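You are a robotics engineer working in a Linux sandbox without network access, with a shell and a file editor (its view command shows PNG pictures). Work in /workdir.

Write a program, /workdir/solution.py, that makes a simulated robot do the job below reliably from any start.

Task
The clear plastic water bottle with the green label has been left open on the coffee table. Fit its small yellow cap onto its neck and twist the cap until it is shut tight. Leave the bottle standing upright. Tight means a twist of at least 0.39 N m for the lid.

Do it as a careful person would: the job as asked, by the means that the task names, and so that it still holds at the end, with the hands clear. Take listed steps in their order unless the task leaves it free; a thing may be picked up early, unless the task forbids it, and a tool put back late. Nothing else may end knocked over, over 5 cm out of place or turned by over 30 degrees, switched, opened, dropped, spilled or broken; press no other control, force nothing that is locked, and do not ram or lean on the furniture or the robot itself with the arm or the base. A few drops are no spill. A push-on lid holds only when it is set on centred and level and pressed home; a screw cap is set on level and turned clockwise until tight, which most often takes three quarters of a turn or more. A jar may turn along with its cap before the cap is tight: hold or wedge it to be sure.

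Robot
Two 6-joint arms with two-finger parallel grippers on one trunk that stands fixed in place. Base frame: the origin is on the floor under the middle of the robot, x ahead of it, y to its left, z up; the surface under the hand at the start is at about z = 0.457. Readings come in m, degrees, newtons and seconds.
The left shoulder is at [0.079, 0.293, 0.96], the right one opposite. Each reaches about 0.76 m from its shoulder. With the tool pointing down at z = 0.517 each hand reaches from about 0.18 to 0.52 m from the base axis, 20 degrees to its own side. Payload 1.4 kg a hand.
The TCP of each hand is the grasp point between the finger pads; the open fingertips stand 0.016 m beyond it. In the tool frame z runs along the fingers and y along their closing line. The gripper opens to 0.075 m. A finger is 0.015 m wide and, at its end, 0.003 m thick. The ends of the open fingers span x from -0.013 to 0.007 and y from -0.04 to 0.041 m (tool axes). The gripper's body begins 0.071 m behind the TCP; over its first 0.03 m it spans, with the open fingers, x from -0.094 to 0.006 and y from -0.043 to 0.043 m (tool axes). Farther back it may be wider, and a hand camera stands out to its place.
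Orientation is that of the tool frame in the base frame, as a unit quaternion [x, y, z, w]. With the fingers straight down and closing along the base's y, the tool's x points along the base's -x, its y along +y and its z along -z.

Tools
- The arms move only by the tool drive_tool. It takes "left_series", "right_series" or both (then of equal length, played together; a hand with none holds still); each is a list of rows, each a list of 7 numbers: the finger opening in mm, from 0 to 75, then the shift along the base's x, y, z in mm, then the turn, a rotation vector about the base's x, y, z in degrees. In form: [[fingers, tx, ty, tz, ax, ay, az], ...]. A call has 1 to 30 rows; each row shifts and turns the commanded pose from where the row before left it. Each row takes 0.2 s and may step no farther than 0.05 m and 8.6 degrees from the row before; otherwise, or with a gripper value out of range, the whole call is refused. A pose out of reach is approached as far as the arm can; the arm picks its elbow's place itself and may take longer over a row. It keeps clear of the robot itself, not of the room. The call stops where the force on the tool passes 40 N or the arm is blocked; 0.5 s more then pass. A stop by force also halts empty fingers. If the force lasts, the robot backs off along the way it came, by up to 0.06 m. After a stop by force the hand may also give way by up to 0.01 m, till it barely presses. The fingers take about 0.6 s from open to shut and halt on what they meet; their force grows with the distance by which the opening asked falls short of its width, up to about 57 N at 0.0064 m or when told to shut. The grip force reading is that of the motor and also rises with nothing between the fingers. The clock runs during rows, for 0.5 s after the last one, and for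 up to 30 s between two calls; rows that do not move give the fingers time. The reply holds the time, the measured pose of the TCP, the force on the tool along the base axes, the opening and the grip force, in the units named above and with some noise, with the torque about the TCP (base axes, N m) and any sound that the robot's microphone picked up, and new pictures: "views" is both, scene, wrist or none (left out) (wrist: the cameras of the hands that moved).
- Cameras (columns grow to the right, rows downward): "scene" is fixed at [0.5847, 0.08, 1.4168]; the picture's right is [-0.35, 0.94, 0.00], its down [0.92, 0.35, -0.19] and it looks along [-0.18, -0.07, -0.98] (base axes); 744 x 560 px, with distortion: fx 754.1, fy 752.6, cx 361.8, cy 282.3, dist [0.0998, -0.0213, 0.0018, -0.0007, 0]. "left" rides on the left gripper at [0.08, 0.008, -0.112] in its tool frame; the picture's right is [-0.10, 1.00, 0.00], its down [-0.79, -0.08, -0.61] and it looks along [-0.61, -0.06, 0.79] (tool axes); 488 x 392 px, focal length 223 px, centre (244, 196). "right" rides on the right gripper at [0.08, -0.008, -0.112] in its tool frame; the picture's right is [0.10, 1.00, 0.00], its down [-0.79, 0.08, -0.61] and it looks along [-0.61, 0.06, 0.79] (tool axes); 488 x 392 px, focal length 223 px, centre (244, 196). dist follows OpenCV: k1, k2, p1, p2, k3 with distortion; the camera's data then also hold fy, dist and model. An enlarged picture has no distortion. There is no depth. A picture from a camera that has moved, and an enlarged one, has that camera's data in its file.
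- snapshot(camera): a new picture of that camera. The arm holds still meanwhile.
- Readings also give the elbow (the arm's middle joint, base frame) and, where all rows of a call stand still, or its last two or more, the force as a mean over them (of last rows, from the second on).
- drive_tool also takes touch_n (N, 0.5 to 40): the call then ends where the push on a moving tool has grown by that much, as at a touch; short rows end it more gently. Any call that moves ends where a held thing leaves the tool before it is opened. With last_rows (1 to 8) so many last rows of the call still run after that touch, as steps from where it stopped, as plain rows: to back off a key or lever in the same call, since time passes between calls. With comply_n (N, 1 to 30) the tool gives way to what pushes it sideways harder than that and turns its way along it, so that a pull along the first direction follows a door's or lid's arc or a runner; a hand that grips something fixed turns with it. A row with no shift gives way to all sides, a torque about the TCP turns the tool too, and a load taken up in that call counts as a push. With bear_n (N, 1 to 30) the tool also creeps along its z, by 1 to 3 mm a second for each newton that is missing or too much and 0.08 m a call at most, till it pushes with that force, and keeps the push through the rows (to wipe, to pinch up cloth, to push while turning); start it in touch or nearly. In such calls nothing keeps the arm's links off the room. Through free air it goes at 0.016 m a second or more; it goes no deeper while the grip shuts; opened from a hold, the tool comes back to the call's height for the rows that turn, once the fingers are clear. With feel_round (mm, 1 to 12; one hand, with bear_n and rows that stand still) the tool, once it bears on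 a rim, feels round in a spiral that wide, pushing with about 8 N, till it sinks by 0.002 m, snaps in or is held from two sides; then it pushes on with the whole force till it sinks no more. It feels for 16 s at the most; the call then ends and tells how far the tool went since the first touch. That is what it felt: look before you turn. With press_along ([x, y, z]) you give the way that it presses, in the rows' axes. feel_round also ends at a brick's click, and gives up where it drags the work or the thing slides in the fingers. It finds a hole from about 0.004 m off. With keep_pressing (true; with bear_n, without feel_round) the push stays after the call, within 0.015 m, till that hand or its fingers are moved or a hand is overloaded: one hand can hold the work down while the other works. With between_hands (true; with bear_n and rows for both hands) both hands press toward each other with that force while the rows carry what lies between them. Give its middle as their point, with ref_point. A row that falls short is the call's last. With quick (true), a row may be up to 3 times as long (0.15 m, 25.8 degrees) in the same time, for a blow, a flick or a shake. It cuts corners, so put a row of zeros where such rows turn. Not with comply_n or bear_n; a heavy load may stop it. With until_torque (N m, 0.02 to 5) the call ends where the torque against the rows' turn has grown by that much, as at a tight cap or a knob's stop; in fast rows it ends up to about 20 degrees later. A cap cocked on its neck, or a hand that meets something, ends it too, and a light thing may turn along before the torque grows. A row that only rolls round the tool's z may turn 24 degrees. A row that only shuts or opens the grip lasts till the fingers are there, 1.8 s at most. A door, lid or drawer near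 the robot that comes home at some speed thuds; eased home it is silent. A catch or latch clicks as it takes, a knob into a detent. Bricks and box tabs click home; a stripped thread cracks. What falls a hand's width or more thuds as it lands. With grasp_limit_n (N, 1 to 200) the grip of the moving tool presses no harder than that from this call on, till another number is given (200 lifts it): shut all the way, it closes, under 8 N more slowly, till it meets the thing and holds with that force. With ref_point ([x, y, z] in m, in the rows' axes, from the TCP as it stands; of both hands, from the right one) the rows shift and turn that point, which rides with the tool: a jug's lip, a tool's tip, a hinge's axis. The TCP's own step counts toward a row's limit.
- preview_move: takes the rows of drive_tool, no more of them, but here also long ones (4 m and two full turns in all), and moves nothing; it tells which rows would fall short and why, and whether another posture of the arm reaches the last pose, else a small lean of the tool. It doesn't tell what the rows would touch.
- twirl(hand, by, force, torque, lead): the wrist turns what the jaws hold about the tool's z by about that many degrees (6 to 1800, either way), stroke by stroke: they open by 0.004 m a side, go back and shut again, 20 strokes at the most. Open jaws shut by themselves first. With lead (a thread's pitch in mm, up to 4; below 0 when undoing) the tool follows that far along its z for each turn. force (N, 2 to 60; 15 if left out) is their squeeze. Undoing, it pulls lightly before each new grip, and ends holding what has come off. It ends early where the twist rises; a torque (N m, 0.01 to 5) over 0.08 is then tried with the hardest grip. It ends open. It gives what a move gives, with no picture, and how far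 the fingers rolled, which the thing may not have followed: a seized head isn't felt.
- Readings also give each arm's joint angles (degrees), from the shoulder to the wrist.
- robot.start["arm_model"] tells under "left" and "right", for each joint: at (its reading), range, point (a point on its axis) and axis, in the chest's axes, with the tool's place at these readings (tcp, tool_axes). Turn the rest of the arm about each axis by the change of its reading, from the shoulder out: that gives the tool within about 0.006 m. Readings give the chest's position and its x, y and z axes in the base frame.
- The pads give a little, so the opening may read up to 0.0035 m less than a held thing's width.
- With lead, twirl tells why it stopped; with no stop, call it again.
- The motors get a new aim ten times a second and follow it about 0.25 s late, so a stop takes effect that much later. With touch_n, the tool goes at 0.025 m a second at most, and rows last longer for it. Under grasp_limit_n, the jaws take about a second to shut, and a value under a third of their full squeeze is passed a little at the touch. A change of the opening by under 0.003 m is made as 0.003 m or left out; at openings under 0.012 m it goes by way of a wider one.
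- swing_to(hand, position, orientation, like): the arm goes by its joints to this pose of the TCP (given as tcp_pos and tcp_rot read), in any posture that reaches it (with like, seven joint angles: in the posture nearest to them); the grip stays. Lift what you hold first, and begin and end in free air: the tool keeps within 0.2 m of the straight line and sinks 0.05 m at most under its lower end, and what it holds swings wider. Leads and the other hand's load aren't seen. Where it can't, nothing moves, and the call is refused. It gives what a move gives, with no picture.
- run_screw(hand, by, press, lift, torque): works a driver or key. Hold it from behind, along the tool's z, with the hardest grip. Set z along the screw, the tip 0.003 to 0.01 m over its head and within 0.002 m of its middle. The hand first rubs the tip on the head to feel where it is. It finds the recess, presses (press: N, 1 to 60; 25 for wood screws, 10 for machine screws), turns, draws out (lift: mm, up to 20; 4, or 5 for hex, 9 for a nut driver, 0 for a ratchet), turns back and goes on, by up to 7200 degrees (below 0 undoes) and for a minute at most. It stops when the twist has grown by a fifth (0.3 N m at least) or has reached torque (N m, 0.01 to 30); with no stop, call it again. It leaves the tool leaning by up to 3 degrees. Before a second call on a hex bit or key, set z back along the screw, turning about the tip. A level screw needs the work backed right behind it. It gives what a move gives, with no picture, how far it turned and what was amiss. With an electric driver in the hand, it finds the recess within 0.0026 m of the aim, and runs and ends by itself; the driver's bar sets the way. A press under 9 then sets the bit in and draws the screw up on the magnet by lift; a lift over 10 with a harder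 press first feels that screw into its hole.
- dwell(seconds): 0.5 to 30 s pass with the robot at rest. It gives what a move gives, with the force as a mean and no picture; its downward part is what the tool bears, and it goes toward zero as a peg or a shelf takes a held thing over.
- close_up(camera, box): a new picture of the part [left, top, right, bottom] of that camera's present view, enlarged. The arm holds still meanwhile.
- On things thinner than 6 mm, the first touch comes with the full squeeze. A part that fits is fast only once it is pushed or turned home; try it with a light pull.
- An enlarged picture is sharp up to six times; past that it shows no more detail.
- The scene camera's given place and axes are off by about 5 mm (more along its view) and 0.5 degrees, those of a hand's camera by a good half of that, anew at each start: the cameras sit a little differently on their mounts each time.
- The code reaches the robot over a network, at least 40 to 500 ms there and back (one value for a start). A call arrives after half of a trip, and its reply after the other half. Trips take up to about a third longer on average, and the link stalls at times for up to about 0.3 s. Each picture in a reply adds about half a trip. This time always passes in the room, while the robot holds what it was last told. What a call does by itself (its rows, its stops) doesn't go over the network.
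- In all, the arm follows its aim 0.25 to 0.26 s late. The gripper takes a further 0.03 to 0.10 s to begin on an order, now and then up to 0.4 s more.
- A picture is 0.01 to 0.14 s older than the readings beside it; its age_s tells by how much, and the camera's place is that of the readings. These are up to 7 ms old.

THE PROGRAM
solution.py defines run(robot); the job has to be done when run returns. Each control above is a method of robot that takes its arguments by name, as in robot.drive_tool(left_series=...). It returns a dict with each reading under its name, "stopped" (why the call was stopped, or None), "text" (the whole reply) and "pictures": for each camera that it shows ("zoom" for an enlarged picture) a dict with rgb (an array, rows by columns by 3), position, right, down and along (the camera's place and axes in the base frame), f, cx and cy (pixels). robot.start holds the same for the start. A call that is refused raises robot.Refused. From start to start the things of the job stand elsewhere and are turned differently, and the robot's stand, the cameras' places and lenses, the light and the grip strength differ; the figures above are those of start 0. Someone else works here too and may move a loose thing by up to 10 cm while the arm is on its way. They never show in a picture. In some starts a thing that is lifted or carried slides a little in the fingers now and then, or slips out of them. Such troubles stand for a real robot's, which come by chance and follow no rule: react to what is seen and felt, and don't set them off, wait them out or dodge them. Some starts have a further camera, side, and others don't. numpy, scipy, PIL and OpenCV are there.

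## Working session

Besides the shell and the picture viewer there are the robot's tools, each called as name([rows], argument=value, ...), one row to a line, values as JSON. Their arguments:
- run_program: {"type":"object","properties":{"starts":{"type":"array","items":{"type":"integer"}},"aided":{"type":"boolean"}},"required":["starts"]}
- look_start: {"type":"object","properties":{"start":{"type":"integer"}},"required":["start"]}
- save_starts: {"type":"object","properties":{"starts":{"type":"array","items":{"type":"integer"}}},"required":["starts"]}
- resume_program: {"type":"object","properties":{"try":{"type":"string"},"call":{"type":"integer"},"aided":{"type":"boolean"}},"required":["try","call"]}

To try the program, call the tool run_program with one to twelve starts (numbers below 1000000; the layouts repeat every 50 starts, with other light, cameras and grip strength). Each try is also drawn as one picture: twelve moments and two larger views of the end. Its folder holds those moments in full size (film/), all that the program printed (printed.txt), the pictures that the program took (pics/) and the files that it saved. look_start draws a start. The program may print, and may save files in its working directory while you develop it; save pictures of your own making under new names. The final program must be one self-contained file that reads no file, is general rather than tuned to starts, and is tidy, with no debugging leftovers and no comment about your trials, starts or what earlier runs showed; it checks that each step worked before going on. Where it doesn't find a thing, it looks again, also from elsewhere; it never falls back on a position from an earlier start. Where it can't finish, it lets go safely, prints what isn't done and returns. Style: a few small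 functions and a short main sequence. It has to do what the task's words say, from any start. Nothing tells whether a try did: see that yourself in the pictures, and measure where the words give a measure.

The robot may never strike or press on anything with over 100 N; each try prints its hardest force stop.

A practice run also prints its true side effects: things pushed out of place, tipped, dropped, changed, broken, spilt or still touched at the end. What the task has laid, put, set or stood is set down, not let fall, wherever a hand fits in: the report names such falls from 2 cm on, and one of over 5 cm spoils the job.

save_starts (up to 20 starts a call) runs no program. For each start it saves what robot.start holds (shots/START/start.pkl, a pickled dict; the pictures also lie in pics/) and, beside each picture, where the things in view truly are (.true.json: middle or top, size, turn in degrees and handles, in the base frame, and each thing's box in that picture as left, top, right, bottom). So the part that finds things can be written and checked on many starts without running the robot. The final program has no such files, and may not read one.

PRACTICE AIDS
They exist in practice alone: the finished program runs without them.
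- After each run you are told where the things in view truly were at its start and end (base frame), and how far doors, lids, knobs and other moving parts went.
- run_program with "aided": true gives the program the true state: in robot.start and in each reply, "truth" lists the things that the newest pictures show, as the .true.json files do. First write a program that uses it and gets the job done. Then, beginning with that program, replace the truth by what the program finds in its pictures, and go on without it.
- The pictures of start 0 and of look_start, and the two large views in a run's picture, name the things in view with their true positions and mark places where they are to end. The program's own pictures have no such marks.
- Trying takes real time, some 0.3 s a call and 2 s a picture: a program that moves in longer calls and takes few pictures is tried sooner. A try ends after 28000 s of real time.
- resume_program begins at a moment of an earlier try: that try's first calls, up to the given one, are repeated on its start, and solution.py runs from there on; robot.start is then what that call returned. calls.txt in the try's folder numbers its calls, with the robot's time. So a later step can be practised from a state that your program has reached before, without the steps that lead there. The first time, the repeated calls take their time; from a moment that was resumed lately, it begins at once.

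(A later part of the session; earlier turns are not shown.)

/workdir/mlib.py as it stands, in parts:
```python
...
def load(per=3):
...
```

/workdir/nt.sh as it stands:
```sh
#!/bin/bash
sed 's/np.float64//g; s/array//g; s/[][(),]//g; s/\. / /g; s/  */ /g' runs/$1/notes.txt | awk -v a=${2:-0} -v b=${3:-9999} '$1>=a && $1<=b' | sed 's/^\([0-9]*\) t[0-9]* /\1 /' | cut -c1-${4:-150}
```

View /workdir/runs/060_start633/film.png

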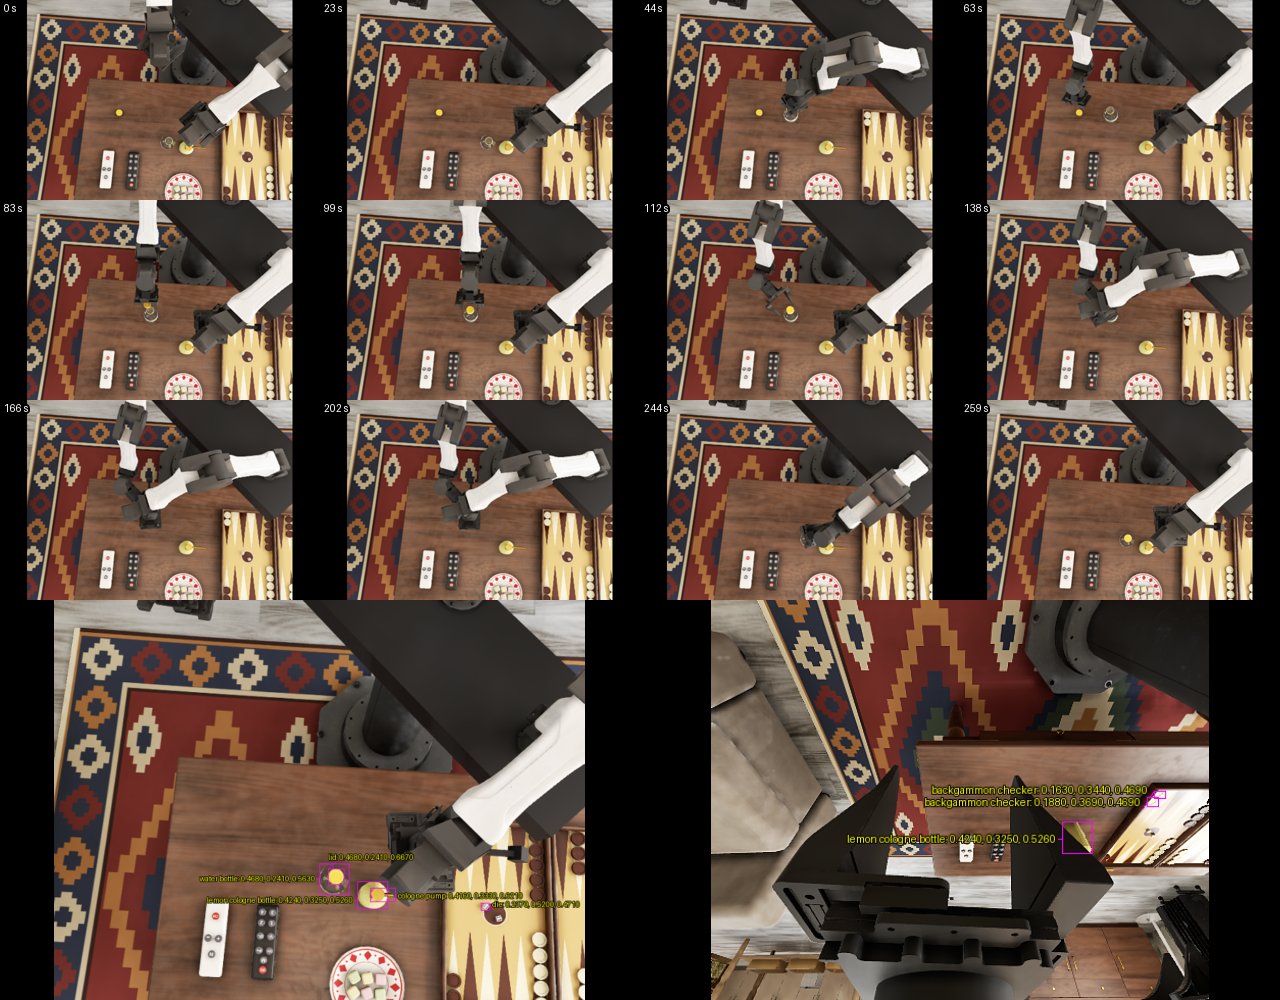

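run_program(starts=[630,631,632,636,637,638,639,650,664,677])

```text
start 630: the program ran to its end; ended at 196 s after 145 calls; force stops 0; side effects: none; picture: runs/061_start630/film.png
truly, at the start (base frame, m): water bottle middle [0.302, 0.042, 0.563], turned -9.0 degrees; cologne pump middle [0.452, 0.298, 0.621], slid to -0.0 (shut 0.0, open 0.014); lemon cologne bottle middle [0.46, 0.29, 0.526], turned -135.0 degrees; turkish delight middle [0.59, 0.42, 0.478], turned -119.0 degrees; turkish delight middle [0.611, 0.399, 0.478], turned -103.0 degrees; turkish delight middle [0.569, 0.441, 0.478], turned -135.0 degrees; television remote channel three key middle [0.659, 0.167, 0.477], slid to -0.0 (shut 0.0, open 0.003); television remote channel one key middle [0.676, 0.184, 0.477], slid to -0.0 (shut 0.0, open 0.003); turkish delight middle [0.612, 0.443, 0.478], turned -111.0 degrees; turkish delight middle [0.634, 0.421, 0.478], turned -96.0 degrees; meze plate middle [0.601, 0.431, 0.47], turned -135.0 degrees; turkish delight middle [0.591, 0.464, 0.478], turned -127.0 degrees; television remote channel four key middle [0.676, 0.15, 0.477], slid to -0.0 (shut 0.0, open 0.003); backgammon checker middle [0.224, 0.334, 0.469], turned -135.0 degrees; television remote softer key middle [0.697, 0.205, 0.477], slid to -0.0 (shut 0.0, open 0.003); television remote channel two key middle [0.693, 0.167, 0.477], slid to -0.0 (shut 0.0, open 0.003)
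truly, at the end (base frame, m): water bottle middle [0.318, 0.044, 0.563], turned -10.0 degrees; cologne pump middle [0.452, 0.298, 0.621], slid to -0.0 (shut 0.0, open 0.014); lid middle [0.318, 0.044, 0.667], turned 9.0 degrees; lemon cologne bottle middle [0.46, 0.29, 0.526], turned -135.0 degrees; backgammon checker middle [0.224, 0.334, 0.469], turned -135.0 degrees; backgammon checker middle [0.199, 0.309, 0.469], turned -135.0 degrees; die middle [0.272, 0.484, 0.471], turned -80.0 degrees; die middle [0.269, 0.523, 0.471], turned -115.0 degrees; backgammon case middle [0.266, 0.512, 0.471], turned -45.0 degrees
truly, parts that move: cologne pump slides from 0 (shut) to 14 (open) mm: -0 at the start, -0 to -0 on the way, -0 at the end; television remote channel three key slides from 0 (shut) to 3 (open) mm: -0 at the start, -0 to -0 on the way, -0 at the end; television remote channel one key slides from 0 (shut) to 3 (open) mm: -0 at the start, -0 to -0 on the way, -0 at the end; television remote channel four key slides from 0 (shut) to 3 (open) mm: -0 at the start, -0 to -0 on the way, -0 at the end; television remote softer key slides from 0 (shut) to 3 (open) mm: -0 at the start, -0 to -0 on the way, -0 at the end; television remote channel two key slides from 0 (shut) to 3 (open) mm: -0 at the start, -0 to -0 on the way, -0 at the end; air conditioner remote power key slides from 0 (shut) to 3 (open) mm: -0 at the start, -0 to -0 on the way, -0 at the end; television remote last channel key slides from 0 (shut) to 3 (open) mm: -0 at the start, -0 to -0 on the way, -0 at the end

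start 631: the program ran to its end; ended at 203 s after 121 calls; force stops 0; side effects: none; picture: runs/061_start631/film.png
truly, at the start (base frame, m): water bottle middle [0.397, 0.013, 0.563], turned -93.0 degrees; cologne pump middle [0.381, 0.298, 0.621], slid to -0.0 (shut 0.0, open 0.014); lemon cologne bottle middle [0.389, 0.29, 0.526], turned -135.0 degrees; lid middle [0.516, -0.049, 0.463], turned -135.0 degrees; television remote channel three key middle [0.588, 0.167, 0.477], slid to -0.0 (shut 0.0, open 0.003); television remote channel one key middle [0.605, 0.184, 0.477], slid to -0.0 (shut 0.0, open 0.003); television remote channel four key middle [0.605, 0.15, 0.477], slid to -0.0 (shut 0.0, open 0.003); backgammon checker middle [0.153, 0.334, 0.469], turned -135.0 degrees
truly, at the end (base frame, m): water bottle middle [0.402, 0.012, 0.563], turned -97.0 degrees; cologne pump middle [0.381, 0.298, 0.621], slid to -0.0 (shut 0.0, open 0.014); lemon cologne bottle middle [0.389, 0.29, 0.526], turned -135.0 degrees; lid middle [0.402, 0.012, 0.667], turned -44.0 degrees; backgammon checker middle [0.153, 0.334, 0.469], turned -135.0 degrees; turkish delight middle [0.498, 0.441, 0.478], turned -135.0 degrees; turkish delight middle [0.519, 0.42, 0.478], turned -119.0 degrees; turkish delight middle [0.54, 0.399, 0.478], turned -103.0 degrees; backgammon checker middle [0.128, 0.309, 0.469], turned -135.0 degrees; turkish delight middle [0.52, 0.464, 0.478], turned -127.0 degrees
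truly, parts that move: cologne pump slides from 0 (shut) to 14 (open) mm: -0 at the start, -0 to -0 on the way, -0 at the end; television remote channel three key slides from 0 (shut) to 3 (open) mm: -0 at the start, -0 to -0 on the way, -0 at the end; television remote channel one key slides from 0 (shut) to 3 (open) mm: -0 at the start, -0 to -0 on the way, -0 at the end; television remote channel four key slides from 0 (shut) to 3 (open) mm: -0 at the start, -0 to -0 on the way, -0 at the end; air conditioner remote power key slides from 0 (shut) to 3 (open) mm: -0 at the start, -0 to -0 on the way, -0 at the end; television remote channel two key slides from 0 (shut) to 3 (open) mm: -0 at the start, -0 to -0 on the way, -0 at the end; television remote last channel key slides from 0 (shut) to 3 (open) mm: -0 at the start, -0 to -0 on the way, -0 at the end; air conditioner remote warmer key slides from 0 (shut) to 3 (open) mm: -0 at the start, -0 to -0 on the way, -0 at the end

start 632: the program ran to its end; ended at 352 s after 211 calls; force stops 0; side effects: none; picture: runs/061_start632/film.png
truly, at the start (base frame, m): water bottle middle [0.298, 0.117, 0.563], turned -144.0 degrees; cologne pump middle [0.345, 0.333, 0.621], slid to -0.0 (shut 0.0, open 0.014); lemon cologne bottle middle [0.354, 0.325, 0.526], turned -135.0 degrees; lid middle [0.481, -0.014, 0.463], turned -135.0 degrees; television remote channel three key middle [0.553, 0.202, 0.477], slid to -0.0 (shut 0.0, open 0.003); television remote channel one key middle [0.57, 0.219, 0.477], slid to -0.0 (shut 0.0, open 0.003); television remote channel four key middle [0.57, 0.185, 0.477], slid to -0.0 (shut 0.0, open 0.003)
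truly, at the end (base frame, m): water bottle middle [0.323, 0.118, 0.563], turned -145.0 degrees; cologne pump middle [0.345, 0.333, 0.621], slid to -0.0 (shut 0.0, open 0.014); lid middle [0.323, 0.118, 0.667], turned -4.0 degrees; lemon cologne bottle middle [0.354, 0.325, 0.526], turned -135.0 degrees; turkish delight middle [0.484, 0.455, 0.478], turned -119.0 degrees; turkish delight middle [0.462, 0.477, 0.478], turned -135.0 degrees; turkish delight middle [0.505, 0.434, 0.478], turned -103.0 degrees; turkish delight middle [0.506, 0.478, 0.478], turned -111.0 degrees; turkish delight middle [0.485, 0.499, 0.478], turned -127.0 degrees; meze plate middle [0.495, 0.467, 0.47], turned -135.0 degrees; turkish delight middle [0.528, 0.457, 0.478], turned -96.0 degrees
truly, parts that move: cologne pump slides from 0 (shut) to 14 (open) mm: -0 at the start, -0 to -0 on the way, -0 at the end; television remote channel three key slides from 0 (shut) to 3 (open) mm: -0 at the start, -0 to -0 on the way, -0 at the end; television remote channel one key slides from 0 (shut) to 3 (open) mm: -0 at the start, -0 to -0 on the way, -0 at the end; television remote channel four key slides from 0 (shut) to 3 (open) mm: -0 at the start, -0 to -0 on the way, -0 at the end; air conditioner remote power key slides from 0 (shut) to 3 (open) mm: -0 at the start, -0 to -0 on the way, -0 at the end; television remote channel two key slides from 0 (shut) to 3 (open) mm: -0 at the start, -0 to -0 on the way, -0 at the end; television remote last channel key slides from 0 (shut) to 3 (open) mm: -0 at the start, -0 to -0 on the way, -0 at the end; air conditioner remote warmer key slides from 0 (shut) to 3 (open) mm: -0 at the start, -0 to -0 on the way, -0 at the end
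close_bottle: the bottle is no longer where it was
close_bottle: the bottle is no longer where it was
close_bottle: the bottle is no longer where it was
close_bottle: the bottle is no longer where it was
close_bottle: the bottle is no longer where it was

start 636: the program ran to its end; ended at 180 s after 129 calls; force stops 0; side effects: none; picture: runs/061_start636/film.png
truly, at the start (base frame, m): water bottle middle [0.47, 0.063, 0.563], turned 115.0 degrees; cologne pump middle [0.416, 0.333, 0.621], slid to -0.0 (shut 0.0, open 0.014); lemon cologne bottle middle [0.424, 0.325, 0.526], turned -135.0 degrees; lid middle [0.552, -0.014, 0.463], turned -135.0 degrees
truly, at the end (base frame, m): water bottle middle [0.471, 0.066, 0.563], turned 112.0 degrees; cologne pump middle [0.416, 0.333, 0.621], slid to -0.0 (shut 0.0, open 0.014); lid middle [0.471, 0.066, 0.667], turned -32.0 degrees; lemon cologne bottle middle [0.424, 0.325, 0.526], turned -135.0 degrees; backgammon checker middle [0.188, 0.369, 0.469], turned -135.0 degrees; backgammon checker middle [0.163, 0.344, 0.469], turned -135.0 degrees; die middle [0.237, 0.52, 0.471], turned -80.0 degrees
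truly, parts that move: cologne pump slides from 0 (shut) to 14 (open) mm: -0 at the start, -0 to -0 on the way, -0 at the end; television remote channel three key slides from 0 (shut) to 3 (open) mm: -0 at the start, -0 to -0 on the way, -0 at the end; television remote channel four key slides from 0 (shut) to 3 (open) mm: -0 at the start, -0 to -0 on the way, -0 at the end; air conditioner remote power key slides from 0 (shut) to 3 (open) mm: -0 at the start, -0 to -0 on the way, -0 at the end; television remote channel two key slides from 0 (shut) to 3 (open) mm: -0 at the start, -0 to -0 on the way, -0 at the end; television remote channel one key slides from 0 (shut) to 3 (open) mm: -0 at the start, -0 to -0 on the way, -0 at the end; television remote last channel key slides from 0 (shut) to 3 (open) mm: -0 at the start, -0 to -0 on the way, -0 at the end; air conditioner remote warmer key slides from 0 (shut) to 3 (open) mm: -0 at the start, -0 to -0 on the way, -0 at the end

start 637: the program ran to its end; ended at 232 s after 135 calls; force stops 0; side effects: none; picture: runs/061_start637/film.png
truly, at the start (base frame, m): water bottle middle [0.384, -0.08, 0.563], turned 83.0 degrees; cologne pump middle [0.381, 0.227, 0.621], slid to -0.0 (shut 0.0, open 0.014); lemon cologne bottle middle [0.389, 0.219, 0.526], turned -135.0 degrees; television remote channel three key middle [0.588, 0.096, 0.477], slid to -0.0 (shut 0.0, open 0.003); television remote channel four key middle [0.605, 0.079, 0.477], slid to -0.0 (shut 0.0, open 0.003); television remote channel one key middle [0.605, 0.113, 0.477], slid to -0.0 (shut 0.0, open 0.003); television remote channel two key middle [0.622, 0.096, 0.477], slid to -0.0 (shut 0.0, open 0.003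); television remote softer key middle [0.626, 0.134, 0.477], slid to -0.0 (shut 0.0, open 0.003); television remote last channel key middle [0.643, 0.117, 0.477], slid to -0.0 (shut 0.0, open 0.003); lid middle [0.516, -0.12, 0.463], turned -135.0 degrees; television remote louder key middle [0.649, 0.157, 0.477], slid to -0.0 (shut 0.0, open 0.003); television remote middle [0.643, 0.134, 0.466], turned -45.0 degrees; turkish delight middle [0.54, 0.328, 0.478], turned -103.0 degrees; television remote next channel key middle [0.666, 0.14, 0.477], slid to -0.0 (shut 0.0, open 0.003); turkish delight middle [0.519, 0.349, 0.478], turned -119.0 degrees; television remote mute key middle [0.672, 0.163, 0.477], slid to -0.0 (shut 0.0, open 0.003)
truly, at the end (base frame, m): water bottle middle [0.385, -0.071, 0.563], turned 84.0 degrees; cologne pump middle [0.381, 0.227, 0.621], slid to -0.0 (shut 0.0, open 0.014); lid middle [0.385, -0.071, 0.667], turned -56.0 degrees; lemon cologne bottle middle [0.389, 0.219, 0.526], turned -135.0 degrees; die middle [0.202, 0.414, 0.471], turned -80.0 degrees; turkish delight middle [0.498, 0.371, 0.478], turned -135.0 degrees; backgammon checker middle [0.373, 0.484, 0.469], turned -135.0 degrees; turkish delight middle [0.519, 0.349, 0.478], turned -119.0 degrees; backgammon case middle [0.195, 0.441, 0.471], turned -45.0 degrees; backgammon checker middle [0.153, 0.263, 0.469], turned -135.0 degrees; turkish delight middle [0.52, 0.393, 0.478], turned -127.0 degrees; backgammon checker middle [0.398, 0.508, 0.469], turned -135.0 degrees; turkish delight middle [0.54, 0.328, 0.478], turned -103.0 degrees; turkish delight middle [0.541, 0.372, 0.478], turned -111.0 degrees; meze plate middle [0.53, 0.361, 0.47], turned -135.0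 degrees; backgammon checker middle [0.128, 0.238, 0.469], turned -135.0 degrees
truly, parts that move: cologne pump slides from 0 (shut) to 14 (open) mm: -0 at the start, -0 to -0 on the way, -0 at the end; television remote channel three key slides from 0 (shut) to 3 (open) mm: -0 at the start, -0 to -0 on the way, -0 at the end; television remote channel four key slides from 0 (shut) to 3 (open) mm: -0 at the start, -0 to -0 on the way, -0 at the end; television remote channel one key slides from 0 (shut) to 3 (open) mm: -0 at the start, -0 to -0 on the way, -0 at the end; television remote channel two key slides from 0 (shut) to 3 (open) mm: -0 at the start, -0 to -0 on the way, -0 at the end; television remote softer key slides from 0 (shut) to 3 (open) mm: -0 at the start, -0 to -0 on the way, -0 at the end; television remote last channel key slides from 0 (shut) to 3 (open) mm: -0 at the start, -0 to -0 on the way, -0 at the end; television remote louder key slides from 0 (shut) to 3 (open) mm: -0 at the start, -0 to -0 on the way, -0 at the end

start 638: the program ran to its end; ended at 170 s after 139 calls; force stops 0; side effects: none; picture: runs/061_start638/film.png
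truly, at the start (base frame, m): water bottle middle [0.391, 0.25, 0.563], turned -33.0 degrees; cologne pump middle [0.345, 0.333, 0.621], slid to -0.0 (shut 0.0, open 0.014); lemon cologne bottle middle [0.353, 0.325, 0.526], turned -135.0 degrees; lid middle [0.481, -0.014, 0.463], turned -135.0 degrees; turkish delight middle [0.484, 0.455, 0.478], turned -119.0 degrees; turkish delight middle [0.462, 0.477, 0.478], turned -135.0 degrees; turkish delight middle [0.505, 0.434, 0.478], turned -103.0 degrees; turkish delight middle [0.506, 0.478, 0.478], turned -111.0 degrees; turkish delight middle [0.485, 0.499, 0.478], turned -127.0 degrees; turkish delight middle [0.528, 0.457, 0.478], turned -96.0 degrees; meze plate middle [0.495, 0.467, 0.47], turned -135.0 degrees; television remote channel three key middle [0.553, 0.202, 0.477], slid to -0.0 (shut 0.0, open 0.003); television remote channel one key middle [0.57, 0.219, 0.477], slid to -0.0 (shut 0.0, open 0.003); backgammon checker middle [0.117, 0.369, 0.469], turned -135.0 degrees; television remote softer key middle [0.591, 0.241, 0.477], slid to -0.0 (shut 0.0, open 0.003); television remote channel four key middle [0.57, 0.185, 0.477], slid to -0.0 (shut 0.0, open 0.003)
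truly, at the end (base frame, m): water bottle middle [0.396, 0.249, 0.563], turned -38.0 degrees; lid middle [0.396, 0.249, 0.667], turned -19.0 degrees; cologne pump middle [0.345, 0.333, 0.621], slid to -0.0 (shut 0.0, open 0.014); lemon cologne bottle middle [0.353, 0.325, 0.526], turned -135.0 degrees; turkish delight middle [0.462, 0.477, 0.478], turned -135.0 degrees; turkish delight middle [0.484, 0.455, 0.478], turned -119.0 degrees; turkish delight middle [0.505, 0.434, 0.478], turned -103.0 degrees; turkish delight middle [0.485, 0.499, 0.478], turned -127.0 degrees; turkish delight middle [0.506, 0.478, 0.478], turned -111.0 degrees; backgammon checker middle [0.117, 0.369, 0.469], turned -135.0 degrees; meze plate middle [0.495, 0.467, 0.47], turned -135.0 degrees; turkish delight middle [0.528, 0.457, 0.478], turned -96.0 degrees
truly, parts that move: cologne pump slides from 0 (shut) to 14 (open) mm: -0 at the start, -0 to -0 on the way, -0 at the end; television remote channel three key slides from 0 (shut) to 3 (open) mm: -0 at the start, -0 to -0 on the way, -0 at the end; television remote channel one key slides from 0 (shut) to 3 (open) mm: -0 at the start, -0 to -0 on the way, -0 at the end; television remote softer key slides from 0 (shut) to 3 (open) mm: -0 at the start, -0 to -0 on the way, -0 at the end; television remote channel four key slides from 0 (shut) to 3 (open) mm: -0 at the start, -0 to -0 on the way, -0 at the end; television remote channel two key slides from 0 (shut) to 3 (open) mm: -0 at the start, -0 to -0 on the way, -0 at the end; air conditioner remote power key slides from 0 (shut) to 3 (open) mm: -0 at the start, -0 to -0 on the way, -0 at the end; television remote last channel key slides from 0 (shut) to 3 (open) mm: -0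 at the start, -0 to -0 on the way, -0 at the end

start 639: the program ran to its end; ended at 186 s after 131 calls; force stops 0; side effects: none; picture: runs/061_start639/film.png
truly, at the start (base frame, m): water bottle middle [0.499, 0.047, 0.563], turned 179.0 degrees; cologne pump middle [0.452, 0.298, 0.621], slid to -0.0 (shut 0.0, open 0.014); lemon cologne bottle middle [0.46, 0.29, 0.526], turned -135.0 degrees; television remote channel three key middle [0.659, 0.167, 0.477], slid to -0.0 (shut 0.0, open 0.003); television remote channel one key middle [0.676, 0.184, 0.477], slid to -0.0 (shut 0.0, open 0.003); television remote channel four key middle [0.676, 0.15, 0.477], slid to -0.0 (shut 0.0, open 0.003)
truly, at the end (base frame, m): water bottle middle [0.5, 0.049, 0.563], turned 178.0 degrees; cologne pump middle [0.452, 0.298, 0.621], slid to -0.0 (shut 0.0, open 0.014); lemon cologne bottle middle [0.46, 0.29, 0.526], turned -135.0 degrees; lid middle [0.5, 0.049, 0.667], turned -28.0 degrees; backgammon checker middle [0.224, 0.334, 0.469], turned -135.0 degrees; backgammon checker middle [0.199, 0.309, 0.469], turned -135.0 degrees; backgammon case middle [0.266, 0.512, 0.471], turned -45.0 degrees
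truly, parts that move: cologne pump slides from 0 (shut) to 14 (open) mm: -0 at the start, -0 to -0 on the way, -0 at the end; television remote channel three key slides from 0 (shut) to 3 (open) mm: -0 at the start, -0 to -0 on the way, -0 at the end; television remote channel one key slides from 0 (shut) to 3 (open) mm: -0 at the start, -0 to -0 on the way, -0 at the end; television remote channel four key slides from 0 (shut) to 3 (open) mm: -0 at the start, -0 to -0 on the way, -0 at the end; air conditioner remote power key slides from 0 (shut) to 3 (open) mm: -0 at the start, -0 to -0 on the way, -0 at the end; television remote channel two key slides from 0 (shut) to 3 (open) mm: -0 at the start, -0 to -0 on the way, -0 at the end; television remote last channel key slides from 0 (shut) to 3 (open) mm: -0 at the start, -0 to -0 on the way, -0 at the end; air conditioner remote warmer key slides from 0 (shut) to 3 (open) mm: -0 at the start, -0 to -0 on the way, -0 at the end

start 650: the program ran to its end; ended at 222 s after 153 calls; force stops 0; side effects: none; picture: runs/061_start650/film.png
truly, at the start (base frame, m): water bottle middle [0.564, 0.136, 0.563], turned 72.0 degrees; cologne pump middle [0.452, 0.298, 0.621], slid to -0.0 (shut 0.0, open 0.014); lemon cologne bottle middle [0.46, 0.29, 0.526], turned -135.0 degrees; backgammon checker middle [0.224, 0.334, 0.469], turned -135.0 degrees; backgammon checker middle [0.199, 0.309, 0.469], turned -135.0 degrees; television remote channel three key middle [0.659, 0.167, 0.477], slid to -0.0 (shut 0.0, open 0.003); television remote channel one key middle [0.676, 0.184, 0.477], slid to -0.0 (shut 0.0, open 0.003); turkish delight middle [0.59, 0.42, 0.478], turned -119.0 degrees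; turkish delight middle [0.611, 0.399, 0.478], turned -103.0 degrees; turkish delight middle [0.569, 0.441, 0.478], turned -135.0 degrees; television remote channel four key middle [0.676, 0.15, 0.477], slid to -0.0 (shut 0.0, open 0.003)
truly, at the end (base frame, m): water bottle middle [0.552, 0.129, 0.563], turned 72.0 degrees; cologne pump middle [0.452, 0.298, 0.621], slid to -0.0 (shut 0.0, open 0.014); lid middle [0.552, 0.129, 0.667], turned -13.0 degrees; lemon cologne bottle middle [0.46, 0.29, 0.526], turned -135.0 degrees; backgammon checker middle [0.224, 0.334, 0.469], turned -135.0 degrees; backgammon checker middle [0.199, 0.309, 0.469], turned -135.0 degrees; backgammon case middle [0.266, 0.512, 0.471], turned -45.0 degrees
truly, parts that move: cologne pump slides from 0 (shut) to 14 (open) mm: -0 at the start, -0 to -0 on the way, -0 at the end; television remote channel three key slides from 0 (shut) to 3 (open) mm: -0 at the start, -0 to -0 on the way, -0 at the end; television remote channel one key slides from 0 (shut) to 3 (open) mm: -0 at the start, -0 to -0 on the way, -0 at the end; television remote channel four key slides from 0 (shut) to 3 (open) mm: -0 at the start, -0 to -0 on the way, -0 at the end; television remote last channel key slides from 0 (shut) to 3 (open) mm: -0 at the start, -0 to -0 on the way, -0 at the end; television remote next channel key slides from 0 (shut) to 3 (open) mm: -0 at the start, -0 to -0 on the way, -0 at the end; television remote mute key slides from 0 (shut) to 3 (open) mm: -0 at the start, -0 to -0 on the way, -0 at the end; television remote power key slides from 0 (shut) to 3 (open) mm: -0 at the start, -0 to -0 on the way, -0 at the end

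start 664: the program ran to its end; ended at 219 s after 157 calls; force stops 0; side effects: none; picture: runs/061_start664/film.png
truly, at the start (base frame, m): water bottle middle [0.47, 0.207, 0.563], turned -21.0 degrees; cologne pump middle [0.381, 0.369, 0.621], slid to -0.0 (shut 0.0, open 0.014); lemon cologne bottle middle [0.389, 0.361, 0.526], turned -135.0 degrees; lid middle [0.516, 0.021, 0.463], turned -135.0 degrees; television remote channel three key middle [0.588, 0.238, 0.477], slid to -0.0 (shut 0.0, open 0.003); television remote channel one key middle [0.605, 0.255, 0.477], slid to -0.0 (shut 0.0, open 0.003); television remote channel four key middle [0.605, 0.221, 0.477], slid to -0.0 (shut 0.0, open 0.003); turkish delight middle [0.54, 0.47, 0.478], turned -103.0 degrees; television remote softer key middle [0.626, 0.276, 0.477], slid to -0.0 (shut 0.0, open 0.003); turkish delight middle [0.519, 0.491, 0.478], turned -119.0 degrees; television remote channel two key middle [0.622, 0.238, 0.477], slid to -0.0 (shut 0.0, open 0.003); turkish delight middle [0.498, 0.512, 0.478], turned -135.0 degrees; television remote last channel key middle [0.643, 0.259, 0.477], slid to -0.0 (shut 0.0, open 0.003); television remote louder key middle [0.649, 0.299, 0.477], slid to -0.0 (shut 0.0, open 0.003); turkish delight middle [0.563, 0.492, 0.478], turned -96.0 degrees; turkish delight middle [0.541, 0.514, 0.478], turned -111.0 degrees
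truly, at the end (base frame, m): water bottle middle [0.464, 0.194, 0.563], turned -24.0 degrees; cologne pump middle [0.381, 0.369, 0.621], slid to -0.0 (shut 0.0, open 0.014); lid middle [0.464, 0.194, 0.667], turned -59.0 degrees; lemon cologne bottle middle [0.389, 0.361, 0.526], turned -135.0 degrees; backgammon checker middle [0.153, 0.405, 0.469], turned -135.0 degrees; backgammon checker middle [0.128, 0.38, 0.469], turned -135.0 degrees
truly, parts that move: cologne pump slides from 0 (shut) to 14 (open) mm: -0 at the start, -0 to -0 on the way, -0 at the end; television remote channel three key slides from 0 (shut) to 3 (open) mm: -0 at the start, -0 to -0 on the way, -0 at the end; television remote channel one key slides from 0 (shut) to 3 (open) mm: -0 at the start, -0 to -0 on the way, -0 at the end; television remote channel four key slides from 0 (shut) to 3 (open) mm: -0 at the start, -0 to -0 on the way, -0 at the end; television remote softer key slides from 0 (shut) to 3 (open) mm: -0 at the start, -0 to -0 on the way, -0 at the end; television remote channel two key slides from 0 (shut) to 3 (open) mm: -0 at the start, -0 to -0 on the way, -0 at the end; television remote last channel key slides from 0 (shut) to 3 (open) mm: -0 at the start, -0 to -0 on the way, -0 at the end; television remote louder key slides from 0 (shut) to 3 (open) mm: -0 at the start, -0 to -0 on the way, -0 at the end

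start 677: the program ran to its end; ended at 249 s after 151 calls; force stops 0; side effects: none; picture: runs/061_start677/film.png
truly, at the start (base frame, m): water bottle middle [0.467, 0.215, 0.563], turned 116.0 degrees; cologne pump middle [0.416, 0.333, 0.621], slid to -0.0 (shut 0.0, open 0.014); lemon cologne bottle middle [0.424, 0.325, 0.526], turned -135.0 degrees; lid middle [0.552, -0.014, 0.463], turned -135.0 degrees
truly, at the end (base frame, m): water bottle middle [0.463, 0.205, 0.563], turned 115.0 degrees; cologne pump middle [0.416, 0.333, 0.621], slid to -0.0 (shut 0.0, open 0.014); lid middle [0.463, 0.205, 0.667], turned -26.0 degrees; lemon cologne bottle middle [0.424, 0.325, 0.526], turned -135.0 degrees; backgammon checker middle [0.188, 0.369, 0.469], turned -135.0 degrees; backgammon checker middle [0.163, 0.344, 0.469], turned -135.0 degrees; die middle [0.237, 0.52, 0.471], turned -80.0 degrees
truly, parts that move: cologne pump slides from 0 (shut) to 14 (open) mm: -0 at the start, -0 to -0 on the way, -0 at the end; television remote channel three key slides from 0 (shut) to 3 (open) mm: -0 at the start, -0 to -0 on the way, -0 at the end; television remote channel four key slides from 0 (shut) to 3 (open) mm: -0 at the start, -0 to -0 on the way, -0 at the end; handset drawer slides from 0 (shut) to 208 (open) mm: 0 at the start, 0 to 0 on the way, 0 at the end; television remote channel one key slides from 0 (shut) to 3 (open) mm: -0 at the start, -0 to -0 on the way, -0 at the end; television remote channel two key slides from 0 (shut) to 3 (open) mm: -0 at the start, -0 to -0 on the way, -0 at the end; television remote softer key slides from 0 (shut) to 3 (open) mm: -0 at the start, -0 to -0 on the way, -0 at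 the end; television remote last channel key slides from 0 (shut) to 3 (open) mm: -0 at the start, -0 to -0 on the way, -0 at the end
```

```bash
cd /workdir && python3 sm.py 061; ./nt.sh 061_start632 1 400 220 | grep -v "^.*rel " | cut -c1-220 | head -150
```

```text
630: [t196 END turned 0] SU4 PI11 c(11 24.7 45) SE31 hT CH55 HO56 MA65 c(273 0 52.8 130) CARRY TI76 WF13:.10/.07 WT13:.55/.65 WT2:.59/.63 PU128 CARRY WI133 WI143
631: [t202 END turned 0] SU4 PI12 SE22 hT CH42 HO43 MA52 TI53 WF13:.10/.11 WT14:.57/.68 WT2:.53/.69 WI107 WI119
632: [t352 END turned 0] SU4 PI11 SE21 hT CH45 HO46 MA56 c(38.5 20 33.7 140) CARRY TI68 WF12:.08/.05 WT12:.55/.71 WT3:.60/.66 PU120 CARRY WI125 !137 the bottle is no longer where it was! WI137 SU138 WI146 !151 the bottle is no longer where it was! WI151 SU152 WI160 !165 the bottle is no longer where it was! WI165 SU166 WI174 !181 the bottle is no longer where it was! WI181 SU182 WI190 !195 the bottle is no longer where it was! WI195 SU196 WI204 WI209
636: [t180 END turned 0] SU4 PI11 SE21 hT CH43 HO44 MA57 TI58 WF13:.09/.05 WT12:.52/.70 WT2:.55/.70 WI115 WI127
637: [t232 END turned 0] SU4 PI11 SE21 hT CH41 HO42 MA53 c(62.5 20 -9 110) CARRY TI64 WF13:.06/.04 WT13:.48/.59 WT3:.59/.69 PU118 CARRY WI123 WI133
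638: [t170 END turned 0] SU3 PI10 SE20 hT CH42 HO43 c(16.7 87.9 82 0.6) MA70 TI71 WF13:.05/.03 WT11:.50/.60 WT3:.49/.74 WI123 WI137
639: [t186 END turned 0] SU4 PI11 c(12 25.2 45) SE29 hT CH51 HO52 MA61 TI63 WF12:.09/.18 WT14:.51/.66 WT3:.66/.68 WI117 WI129
650: [t221 END turned 0] SU4 CA11 CARRY PI26 SE38 hT CH58 HO59 MA69 TI70 WF13:.10/.10 WT14:.60/.64 WT2:.51/.69 WI124 CA132 CARRY WI151
664: [t219 END turned 0] SU4 CA11 CARRY PI26 c(3.9 65.5 45) SE41 hT CH63 HO64 MA73 TI74 WF13:.06/.06 WT13:.52/.60 WT2:.60/.65 WI128 CA136 CARRY WI155
677: [t248 END turned 0] SU4 CA11 CARRY PI26 SE38 hT CH56 HO57 MA69 TI70 WF13:.04/.10 WT11:.57/.64 WT2:.58/.64 WI122 CA130 CARRY WI149
1 fingers 2.2 2 -2.8 q0.77
1 grain 7.9 0 1.4 -1.6 4.5 -3.1 sd 0.9 0.9 0.8
4 fingers 0.8 0 -0.4 q0.56
4 grain 0.8 -5.4 1.4 0.6 -0 -0.4 sd 1 0.9 0.9
4 SURVEY 
6 measure bottle ok 294.2 122.1 651.3 d 1.2 1.1 -5.7 lean 0 -0 q0.83 l0.92 
7 measure cap ok 489.5 -8.4 428.8 d 15 -1.9 -34.7 lean 0 -0 q0.75 l1.00 
9 fingers 0.2 0.5 -1.2 q0.76
9 grain -6 0.4 -5.1 -0.9 -0.4 -0.6 sd 0.6 0.8 0.7
10 measure bottle ok 294.5 127.9 651.2 d 1.5 3.9 -5.8 lean 0 -0 q0.78 l0.91 
11 measure cap ok 483.5 -2.5 449.7 d 4.5 -0.5 -13.8 lean 0 0 q0.73 l0.98 
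11 PICK_CAP 
12 choose right 0.0 35.5 45 
15 grain None
16 measure cap ok 475.4 -9 454.7 d 7.2 4.6 -8.8 lean 0 -0 q0.64 l0.97 
17 settle right 478 -7 481.9 miss -3 -2 -1 sag -0.1 0.2 -0.2 -0.1 -0.4 -0.1
18 measure cap ok 473.2 -9 456.1 d -2.3 -0 1.4 lean -0 -0 q0.62 l0.88 
19 settle right 475.4 -8.1 458.1 miss -2 -1 1 sag -0.1 0.1 -0.2 0.2 -0.2 -0.1
20 grip 0 20 right 473.8 -7.1 457.2 lag 2.5 3.5 4.8 F -3.1 -2.8 2.9 w 0.0308 16.2
21 nudge -12.2 -8.7 30 right 453 -23.3 475.1 lag -5.7 -4.1 -8.1 F 2.0 1.1 -3.6 w 0.0308 15.8
21 SET_CAP_ON 
22 nudge 0 0 271.9 right 462.4 -18.4 746.4 lag -0.5 -2.4 -7.7 F 1.6 0.6 -3.1 w 0.0308 16.0
25 choose right 1.5 76.229
27 grain None
28 measure bottle ok 294.2 128.4 652.3 d -0.7 4 -4.7 lean 0 -0 q0.76 l0.78 
37 happ 20.8
39 happ 19.9
41 happ 16.6
43 happ 14.4
43 hook True 0.4 -0.1 0 
44 grip 55 right 294.4 130.6 670.5 lag 0.6 -0.8 2.2 F -1.0 -1.8 2.9 w 0.0547 0.1
45 nudge 0 0 30 right 295.3 131.5 693.4 lag 1.3 -0.3 -4.7 F 1.2 2.6 -5.4 w 0.0547 0.0
45 CHECK_SEAT 
46 happ 13.6
46 HOLD_BOTTLE 
47 choose right 0.3 106.4 78 0.6
49 settle right 325.4 33.1 564.3 miss -3 0 1 sag 0.1 0 -0 -0.4 -0.2 0.3
50 fingers -0.2 0.6 2.6 q0.72
50 grain None
51 measure bottle ok 288.9 127.5 663.5 d 0.1 -5 -5.5 lean -0 -0 q0.75 l0.89 
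52 settle right 303.8 79.9 564.2 miss -1 -1 1 sag 0.1 0 0.2 -0.7 0.1 0.5
53 settle right 294.5 107.5 564 miss -1 0 1 sag 0.2 0.1 0.1 -0.7 0.3 0.5
55 settle right 287.7 134.1 563.3 miss 0 0 3 -2 1 2 sag 0.2 -0 0 -0.6 0.2 0.4
56 grip 0 44 right 287.8 135 564.4 lag -2.9 -3.4 -5.7 F -0.4 -0.6 0.1 w 0.0619 42.4
56 MAKE_ROOM 
61 choose left 38.5 20 33.7 140 
62 appr 2.7 288.7 135.5 564.6 miss -0.9 -0.5 -0.2 lag -4.4 -7.1 -10.2 tilt 78.2 
63 appr 2.7 419.7 89.1 563.2 miss 2.3 -3.1 1.2 lag -12.2 -2.9 -14.3 tilt 78.1 
64 appr 0 418.5 90.6 563 miss 1.2 -1.5 1.5 lag -3.6 -0.7 -2.4 tilt 78.1 
64 carry 422 86 457 
65 grip 75 right 418.9 91.1 562.9 lag -3.1 -0.3 -2.5 F -0.5 -1.2 0.2 w 0.0749 0.1
66 grip 0 44 right 418.6 91.2 562.8 lag -3.4 -0.1 -2.6 F 0.0 -0.4 0.5 w 0.0619 42.1
68 choose left 0.5 20 39.4 140 
68 TIGHTEN 
70 fingers 0.3 -0 -1.2 q0.93
70 grain -3.4 4.3 -0.6 -0.4 -0.1 0.1 sd 0.7 0.7 0.7
71 measure bottle ok 425.5 79.3 663.5 d 3.1 0.1 -5.5 lean 0 0 q0.80 l1.00 
72 settle left 423.5 80.1 689.6 miss 2 -1 0 sag 0 0.2 -0.3 0.2 0.2 -0.1
73 measure bottle ok 424.5 78.6 666.4 d -1 -0.7 2.9 lean 0 0 q0.77 l1.00 
74 settle left 424.6 78.3 667.6 miss 0 0 0 sag 0 0.1 -0 -0.2 0.2 -0.1
75 grip 0 48 left 425.9 78.9 667.6 lag 1.1 0.7 4.5 F -2.7 2.9 2.0 w 0.0301 53.1
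87 wring False idle 0.11 0.13 0.12 0.14 0.07 0.03 0.08 0.15 0.11 0.14 0.06 0.08 0.05 w0.0301 
88 grip 55 left 423.6 77.7 666.4 lag -2.2 -1.2 -0.5 F -3.5 0.8 0.5 w 0.0551 0.1
89 nudge 0 0 30 left 424.1 77.8 691.2 lag -1.7 -1 -5.5 F 1.7 -1.5 -2.1 w 0.0551 0.0
91 settle left 426.9 80.3 694.1 miss -2 -2 -2 sag 0.1 0.2 -0.1 0.3 0.1 0.2
92 measure bottle ok 423.4 79.4 664.9 d -1.1 0.9 -1.5 lean 0 -0 q0.79 l1.00 
94 settle left 423.8 80.2 664.5 miss 2 -2 2 0 -1 1 sag 0.2 0.1 -0.2 0.2 0.1 0.2
95 grip 0 48 left 424.6 80.2 664.7 lag -1 4.6 -3.3 F 2.1 -1.9 -0.4 w 0.0304 53.1
107 wring True idle 0.10 0.14 0.11 0.09 0.06 0.03 0.06 0.06 0.10 0.13 0.19 0.55 0.71 w0.0304 
108 grip 55 left 424.8 79.4 663.8 lag 0.3 -0.7 -0.2 F -2.6 1.6 -0.4 w 0.0554 0.1
109 nudge 0 0 30 left 424.9 78.9 688.8 lag 0.3 -1.1 -5 F 3.9 -1.1 -2.6 w 0.0554 0.1
112 settle left 423.5 79.8 688 miss 2 -5 -1 0 0 3 sag 0.3 0 -0.1 0.4 0.1 0.3
113 measure bottle ok 425.5 80.2 663.1 d 2.1 0.8 -1.7 lean 0 -0 q0.74 l0.98 
114 settle left 425.5 81.4 664.3 miss 0 -1 0 sag 0.4 0.2 -0.3 0.5 0 0.5
115 grip 0 48 left 425 81.1 663.4 lag 1.4 1.8 3.3 F -3.5 1.7 2.2 w 0.0301 52.1
118 wring True idle 0.10 0.43 0.60 0.66 w0.0302 
119 grip 55 left 426 83 663.7 lag 1.1 1.9 0.9 F 1.4 -2.2 0.8 w 0.0553 0.1
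120 nudge 0 0 30 left 426.3 83.3 687.7 lag 1.3 2.3 -4.9 F 3.1 -2.5 -2.7 w 0.0553 0.1
120 PUT_BOTTLE_BACK 
121 nudge 0 0 59.3 left 422.4 84.6 743.2 lag -2.9 3.8 -8.3 F -0.4 0.0 -3.7 w 0.0553 0.0
123 appr 2.7 421 92.3 563.3 miss -2.4 -1.1 -0.5 lag -5.7 -4.6 -11.9 tilt 78.1 
124 appr 2.7 308.3 135.3 566 miss -11.1 -3.8 -3.3 lag 3.7 -7.8 -15.1 tilt 78.4 
125 appr 0 308.3 135.4 564.1 miss 0 -0.1 -1.4 lag 0.9 2 6.6 tilt 78.4 
125 carry 297.2 131.5 564.4 
125 WITHDRAW 
126 grip 75 right 308 134 560.3 lag 0.6 0.7 2.8 F -0.4 -1.4 3.8 w 0.0749 0.1
130 nudge 0 0 184.1 right 342 41.7 746.7 lag -0.3 0.2 -5 F 2.3 2.2 -3.1 w 0.0749 0.0
134 choose right 1.5 74.307
136 fingers -0 0.5 -0.6 q0.77
136 grain None
137 measure bottle ok 321.4 176.2 655.5 d 3.3 21.4 -13.5 lean 0 -0 q0.56 l0.79 
137 PRINT close_bottle: the bottle is no longer where it was
137 WITHDRAW 
138 SURVEY 
140 measure bottle ok 326.1 125.8 642.4 d 9.1 3.3 -26.6 lean -0 -0 q0.82 l0.98 
141 measure cap FAIL 634.2 -279.4 466.5 d -0.8 -1.4 3 lean 0 -0 q0.29 l0.60 
142 measure cap FAIL 383.6 153 490.9 d -8.4 -5.5 27.4 lean 0 0 q0.35 l0.62 
143 measure cap FAIL 691 -226.5 446.2 d 9.5 -2.5 -17.3 lean 0 -0 q0.32 l0.59 
145 fingers 0.1 0.2 -1.1 q0.74
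145 grain -1.3 0.5 0.6 -0.5 0 -0.1 sd 0.5 0.7 0.6
146 measure bottle ok 321.3 130.9 656.4 d 4.3 6.9 -12.6 lean 0 -0 q0.78 l0.96 
146 WITHDRAW 
148 choose right 0.0 58.684
150 fingers 0.1 0.3 -0.6 q0.70
150 grain None
151 measure bottle ok 306.1 178.8 653.3 d 7 23.6 -15.7 lean -0 0 q0.67 l0.76 
151 PRINT close_bottle: the bottle is no longer where it was
151 WITHDRAW 
152 SURVEY 
154 measure bottle ok 326.1 125.8 642.4 d 9.1 3.3 -26.6 lean -0 -0 q0.82 l0.98 
155 measure cap FAIL 382.9 152.5 493.1 d -9.1 -6 29.6 lean 0 0 q0.32 l0.62 
156 measure cap FAIL 690.2 -226.1 447.5 d 8.7 -2.1 -16 lean 0 -0 q0.31 l0.59 
157 measure cap FAIL 633.6 -279.1 467.5 d -1.4 0.4 4 lean 0 -0 q0.28 l0.60 
159 fingers -0 0.1 -0.7 q0.73
159 grain -1.1 -0 -1.2 -0.3 -0.1 -0.1 sd 0.5 0.7 0.6
160 measure bottle ok 320.9 130.8 656 d 3.9 8.3 -13 lean 0 -0 q0.78 l0.95 
160 WITHDRAW 
162 choose right 0.5 73.701
164 fingers -0.1 0.3 -0.1 q0.76
164 grain None
165 measure bottle ok 321.3 172 654.5 d 4.6 24.7 -14.5 lean -0 -0 q0.56 l0.77 
165 PRINT close_bottle: the bottle is no longer where it was
165 WITHDRAW 
166 SURVEY 
168 measure bottle ok 326.1 125.8 642.3 d 9.1 3.3 -26.7 lean -0 -0 q0.81 l0.98 
169 measure cap FAIL 385.4 154.1 485.5 d -6.6 -4.4 22 lean 0 0 q0.31 l0.62 
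170 measure cap FAIL 634.9 -279.5 465.7 d -0.1 -0 2.2 lean 0 -0 q0.29 l0.60 
171 measure cap FAIL 693 -227 443.1 d 11.5 -3 -20.4 lean 0 -0 q0.30 l0.60 
173 fingers 0 0.1 -0.6 q0.77
173 grain -1.6 1 -0.4 -0.3 -0.1 -0.2 sd 0.5 0.7 0.6
174 measure bottle ok 321 130.8 655.9 d 4 8.3 -13.1 lean 0 -0 q0.79 l0.95 
174 WITHDRAW 
178 choose right 2.0 58.688
180 fingers 0.1 0.2 -0.4 q0.68
180 grain 1.7 -2.4 0.2 -0.2 0.2 0.7 sd 1.4 1.6 1.6
181 measure bottle ok 306.3 178.4 652.5 d 7.6 25.2 -16.5 lean -0 0 q0.67 l0.71 
181 PRINT close_bottle: the bottle is no longer where it was
181 WITHDRAW 
182 SURVEY 
184 measure bottle ok 326.1 125.9 642.3 d 9.1 3.4 -26.7 lean -0 -0 q0.81 l0.98 
185 measure cap FAIL 384.5 153.6 488.1 d -7.5 -4.9 24.6 lean 0 0 q0.32 l0.62 
186 measure cap FAIL 633.2 -279 468.2 d -1.8 0.5 4.7 lean 0 -0 q0.30 l0.60 
187 measure cap FAIL 653.1 -82.3 470 d -4.4 -0.8 6.5 lean 0 -0 q0.19 l0.59 
189 fingers 0 0.1 -0.5 q0.75
189 grain -0 -0.6 0.5 -0.1 -0 -0 sd 0.5 0.7 0.6
190 measure bottle ok 320.3 130.1 655.7 d 3.3 9.1 -13.3 lean 0 -0 q0.78 l0.94 
190 WITHDRAW 
192 choose right 0.0 58.711
194 fingers 0 0.2 -0.3 q0.67
194 grain None
```

View /workdir/runs/061_start632/film.png

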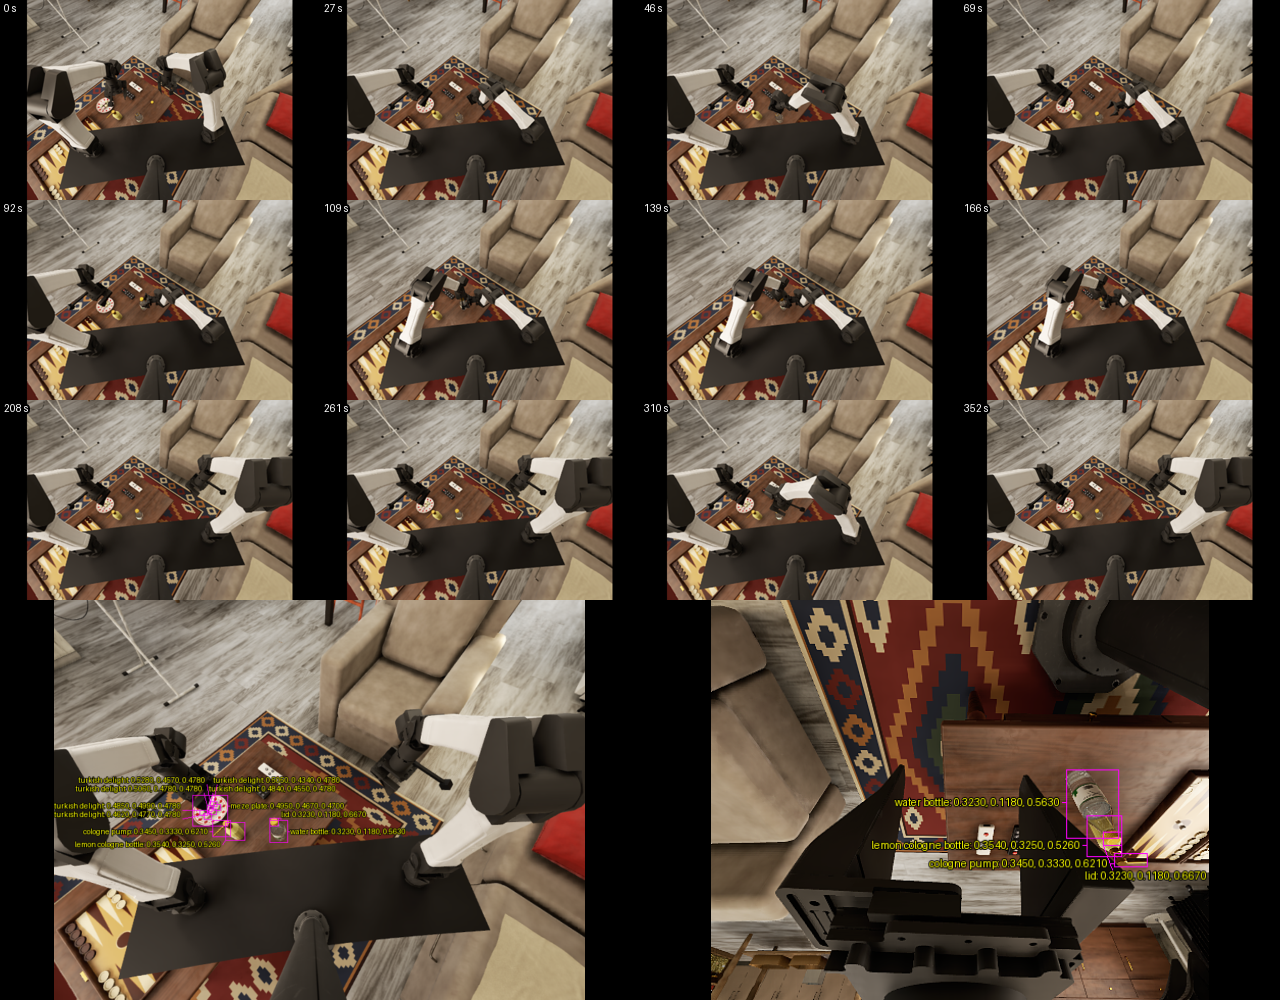

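```bash
cd /workdir && python3 - <<'E'
import pickle, numpy as np, cv2
L=pickle.load(open('runs/061_start632/log.pkl','rb'))
ims=[]
for n in (136,137,150,151):
    nm,kw,out=L[n]
    p=list(out['pictures'].values())[0]
    print(n,nm,kw,p['rgb'].shape)
    ims.append(cv2.resize(p['rgb'],(610,490)))
cv2.imwrite('v1.png',np.vstack([np.hstack(ims[:2]),np.hstack(ims[2:])])[...,::-1])
E
```

```text
136 snapshot {'camera': 'right'} (392, 488, 3)
137 close_up {'camera': 'right', 'box': [216, 55, 298, 120]} (392, 488, 3)
150 snapshot {'camera': 'right'} (392, 488, 3)
151 close_up {'camera': 'right', 'box': [252, 55, 333, 120]} (392, 488, 3)
```

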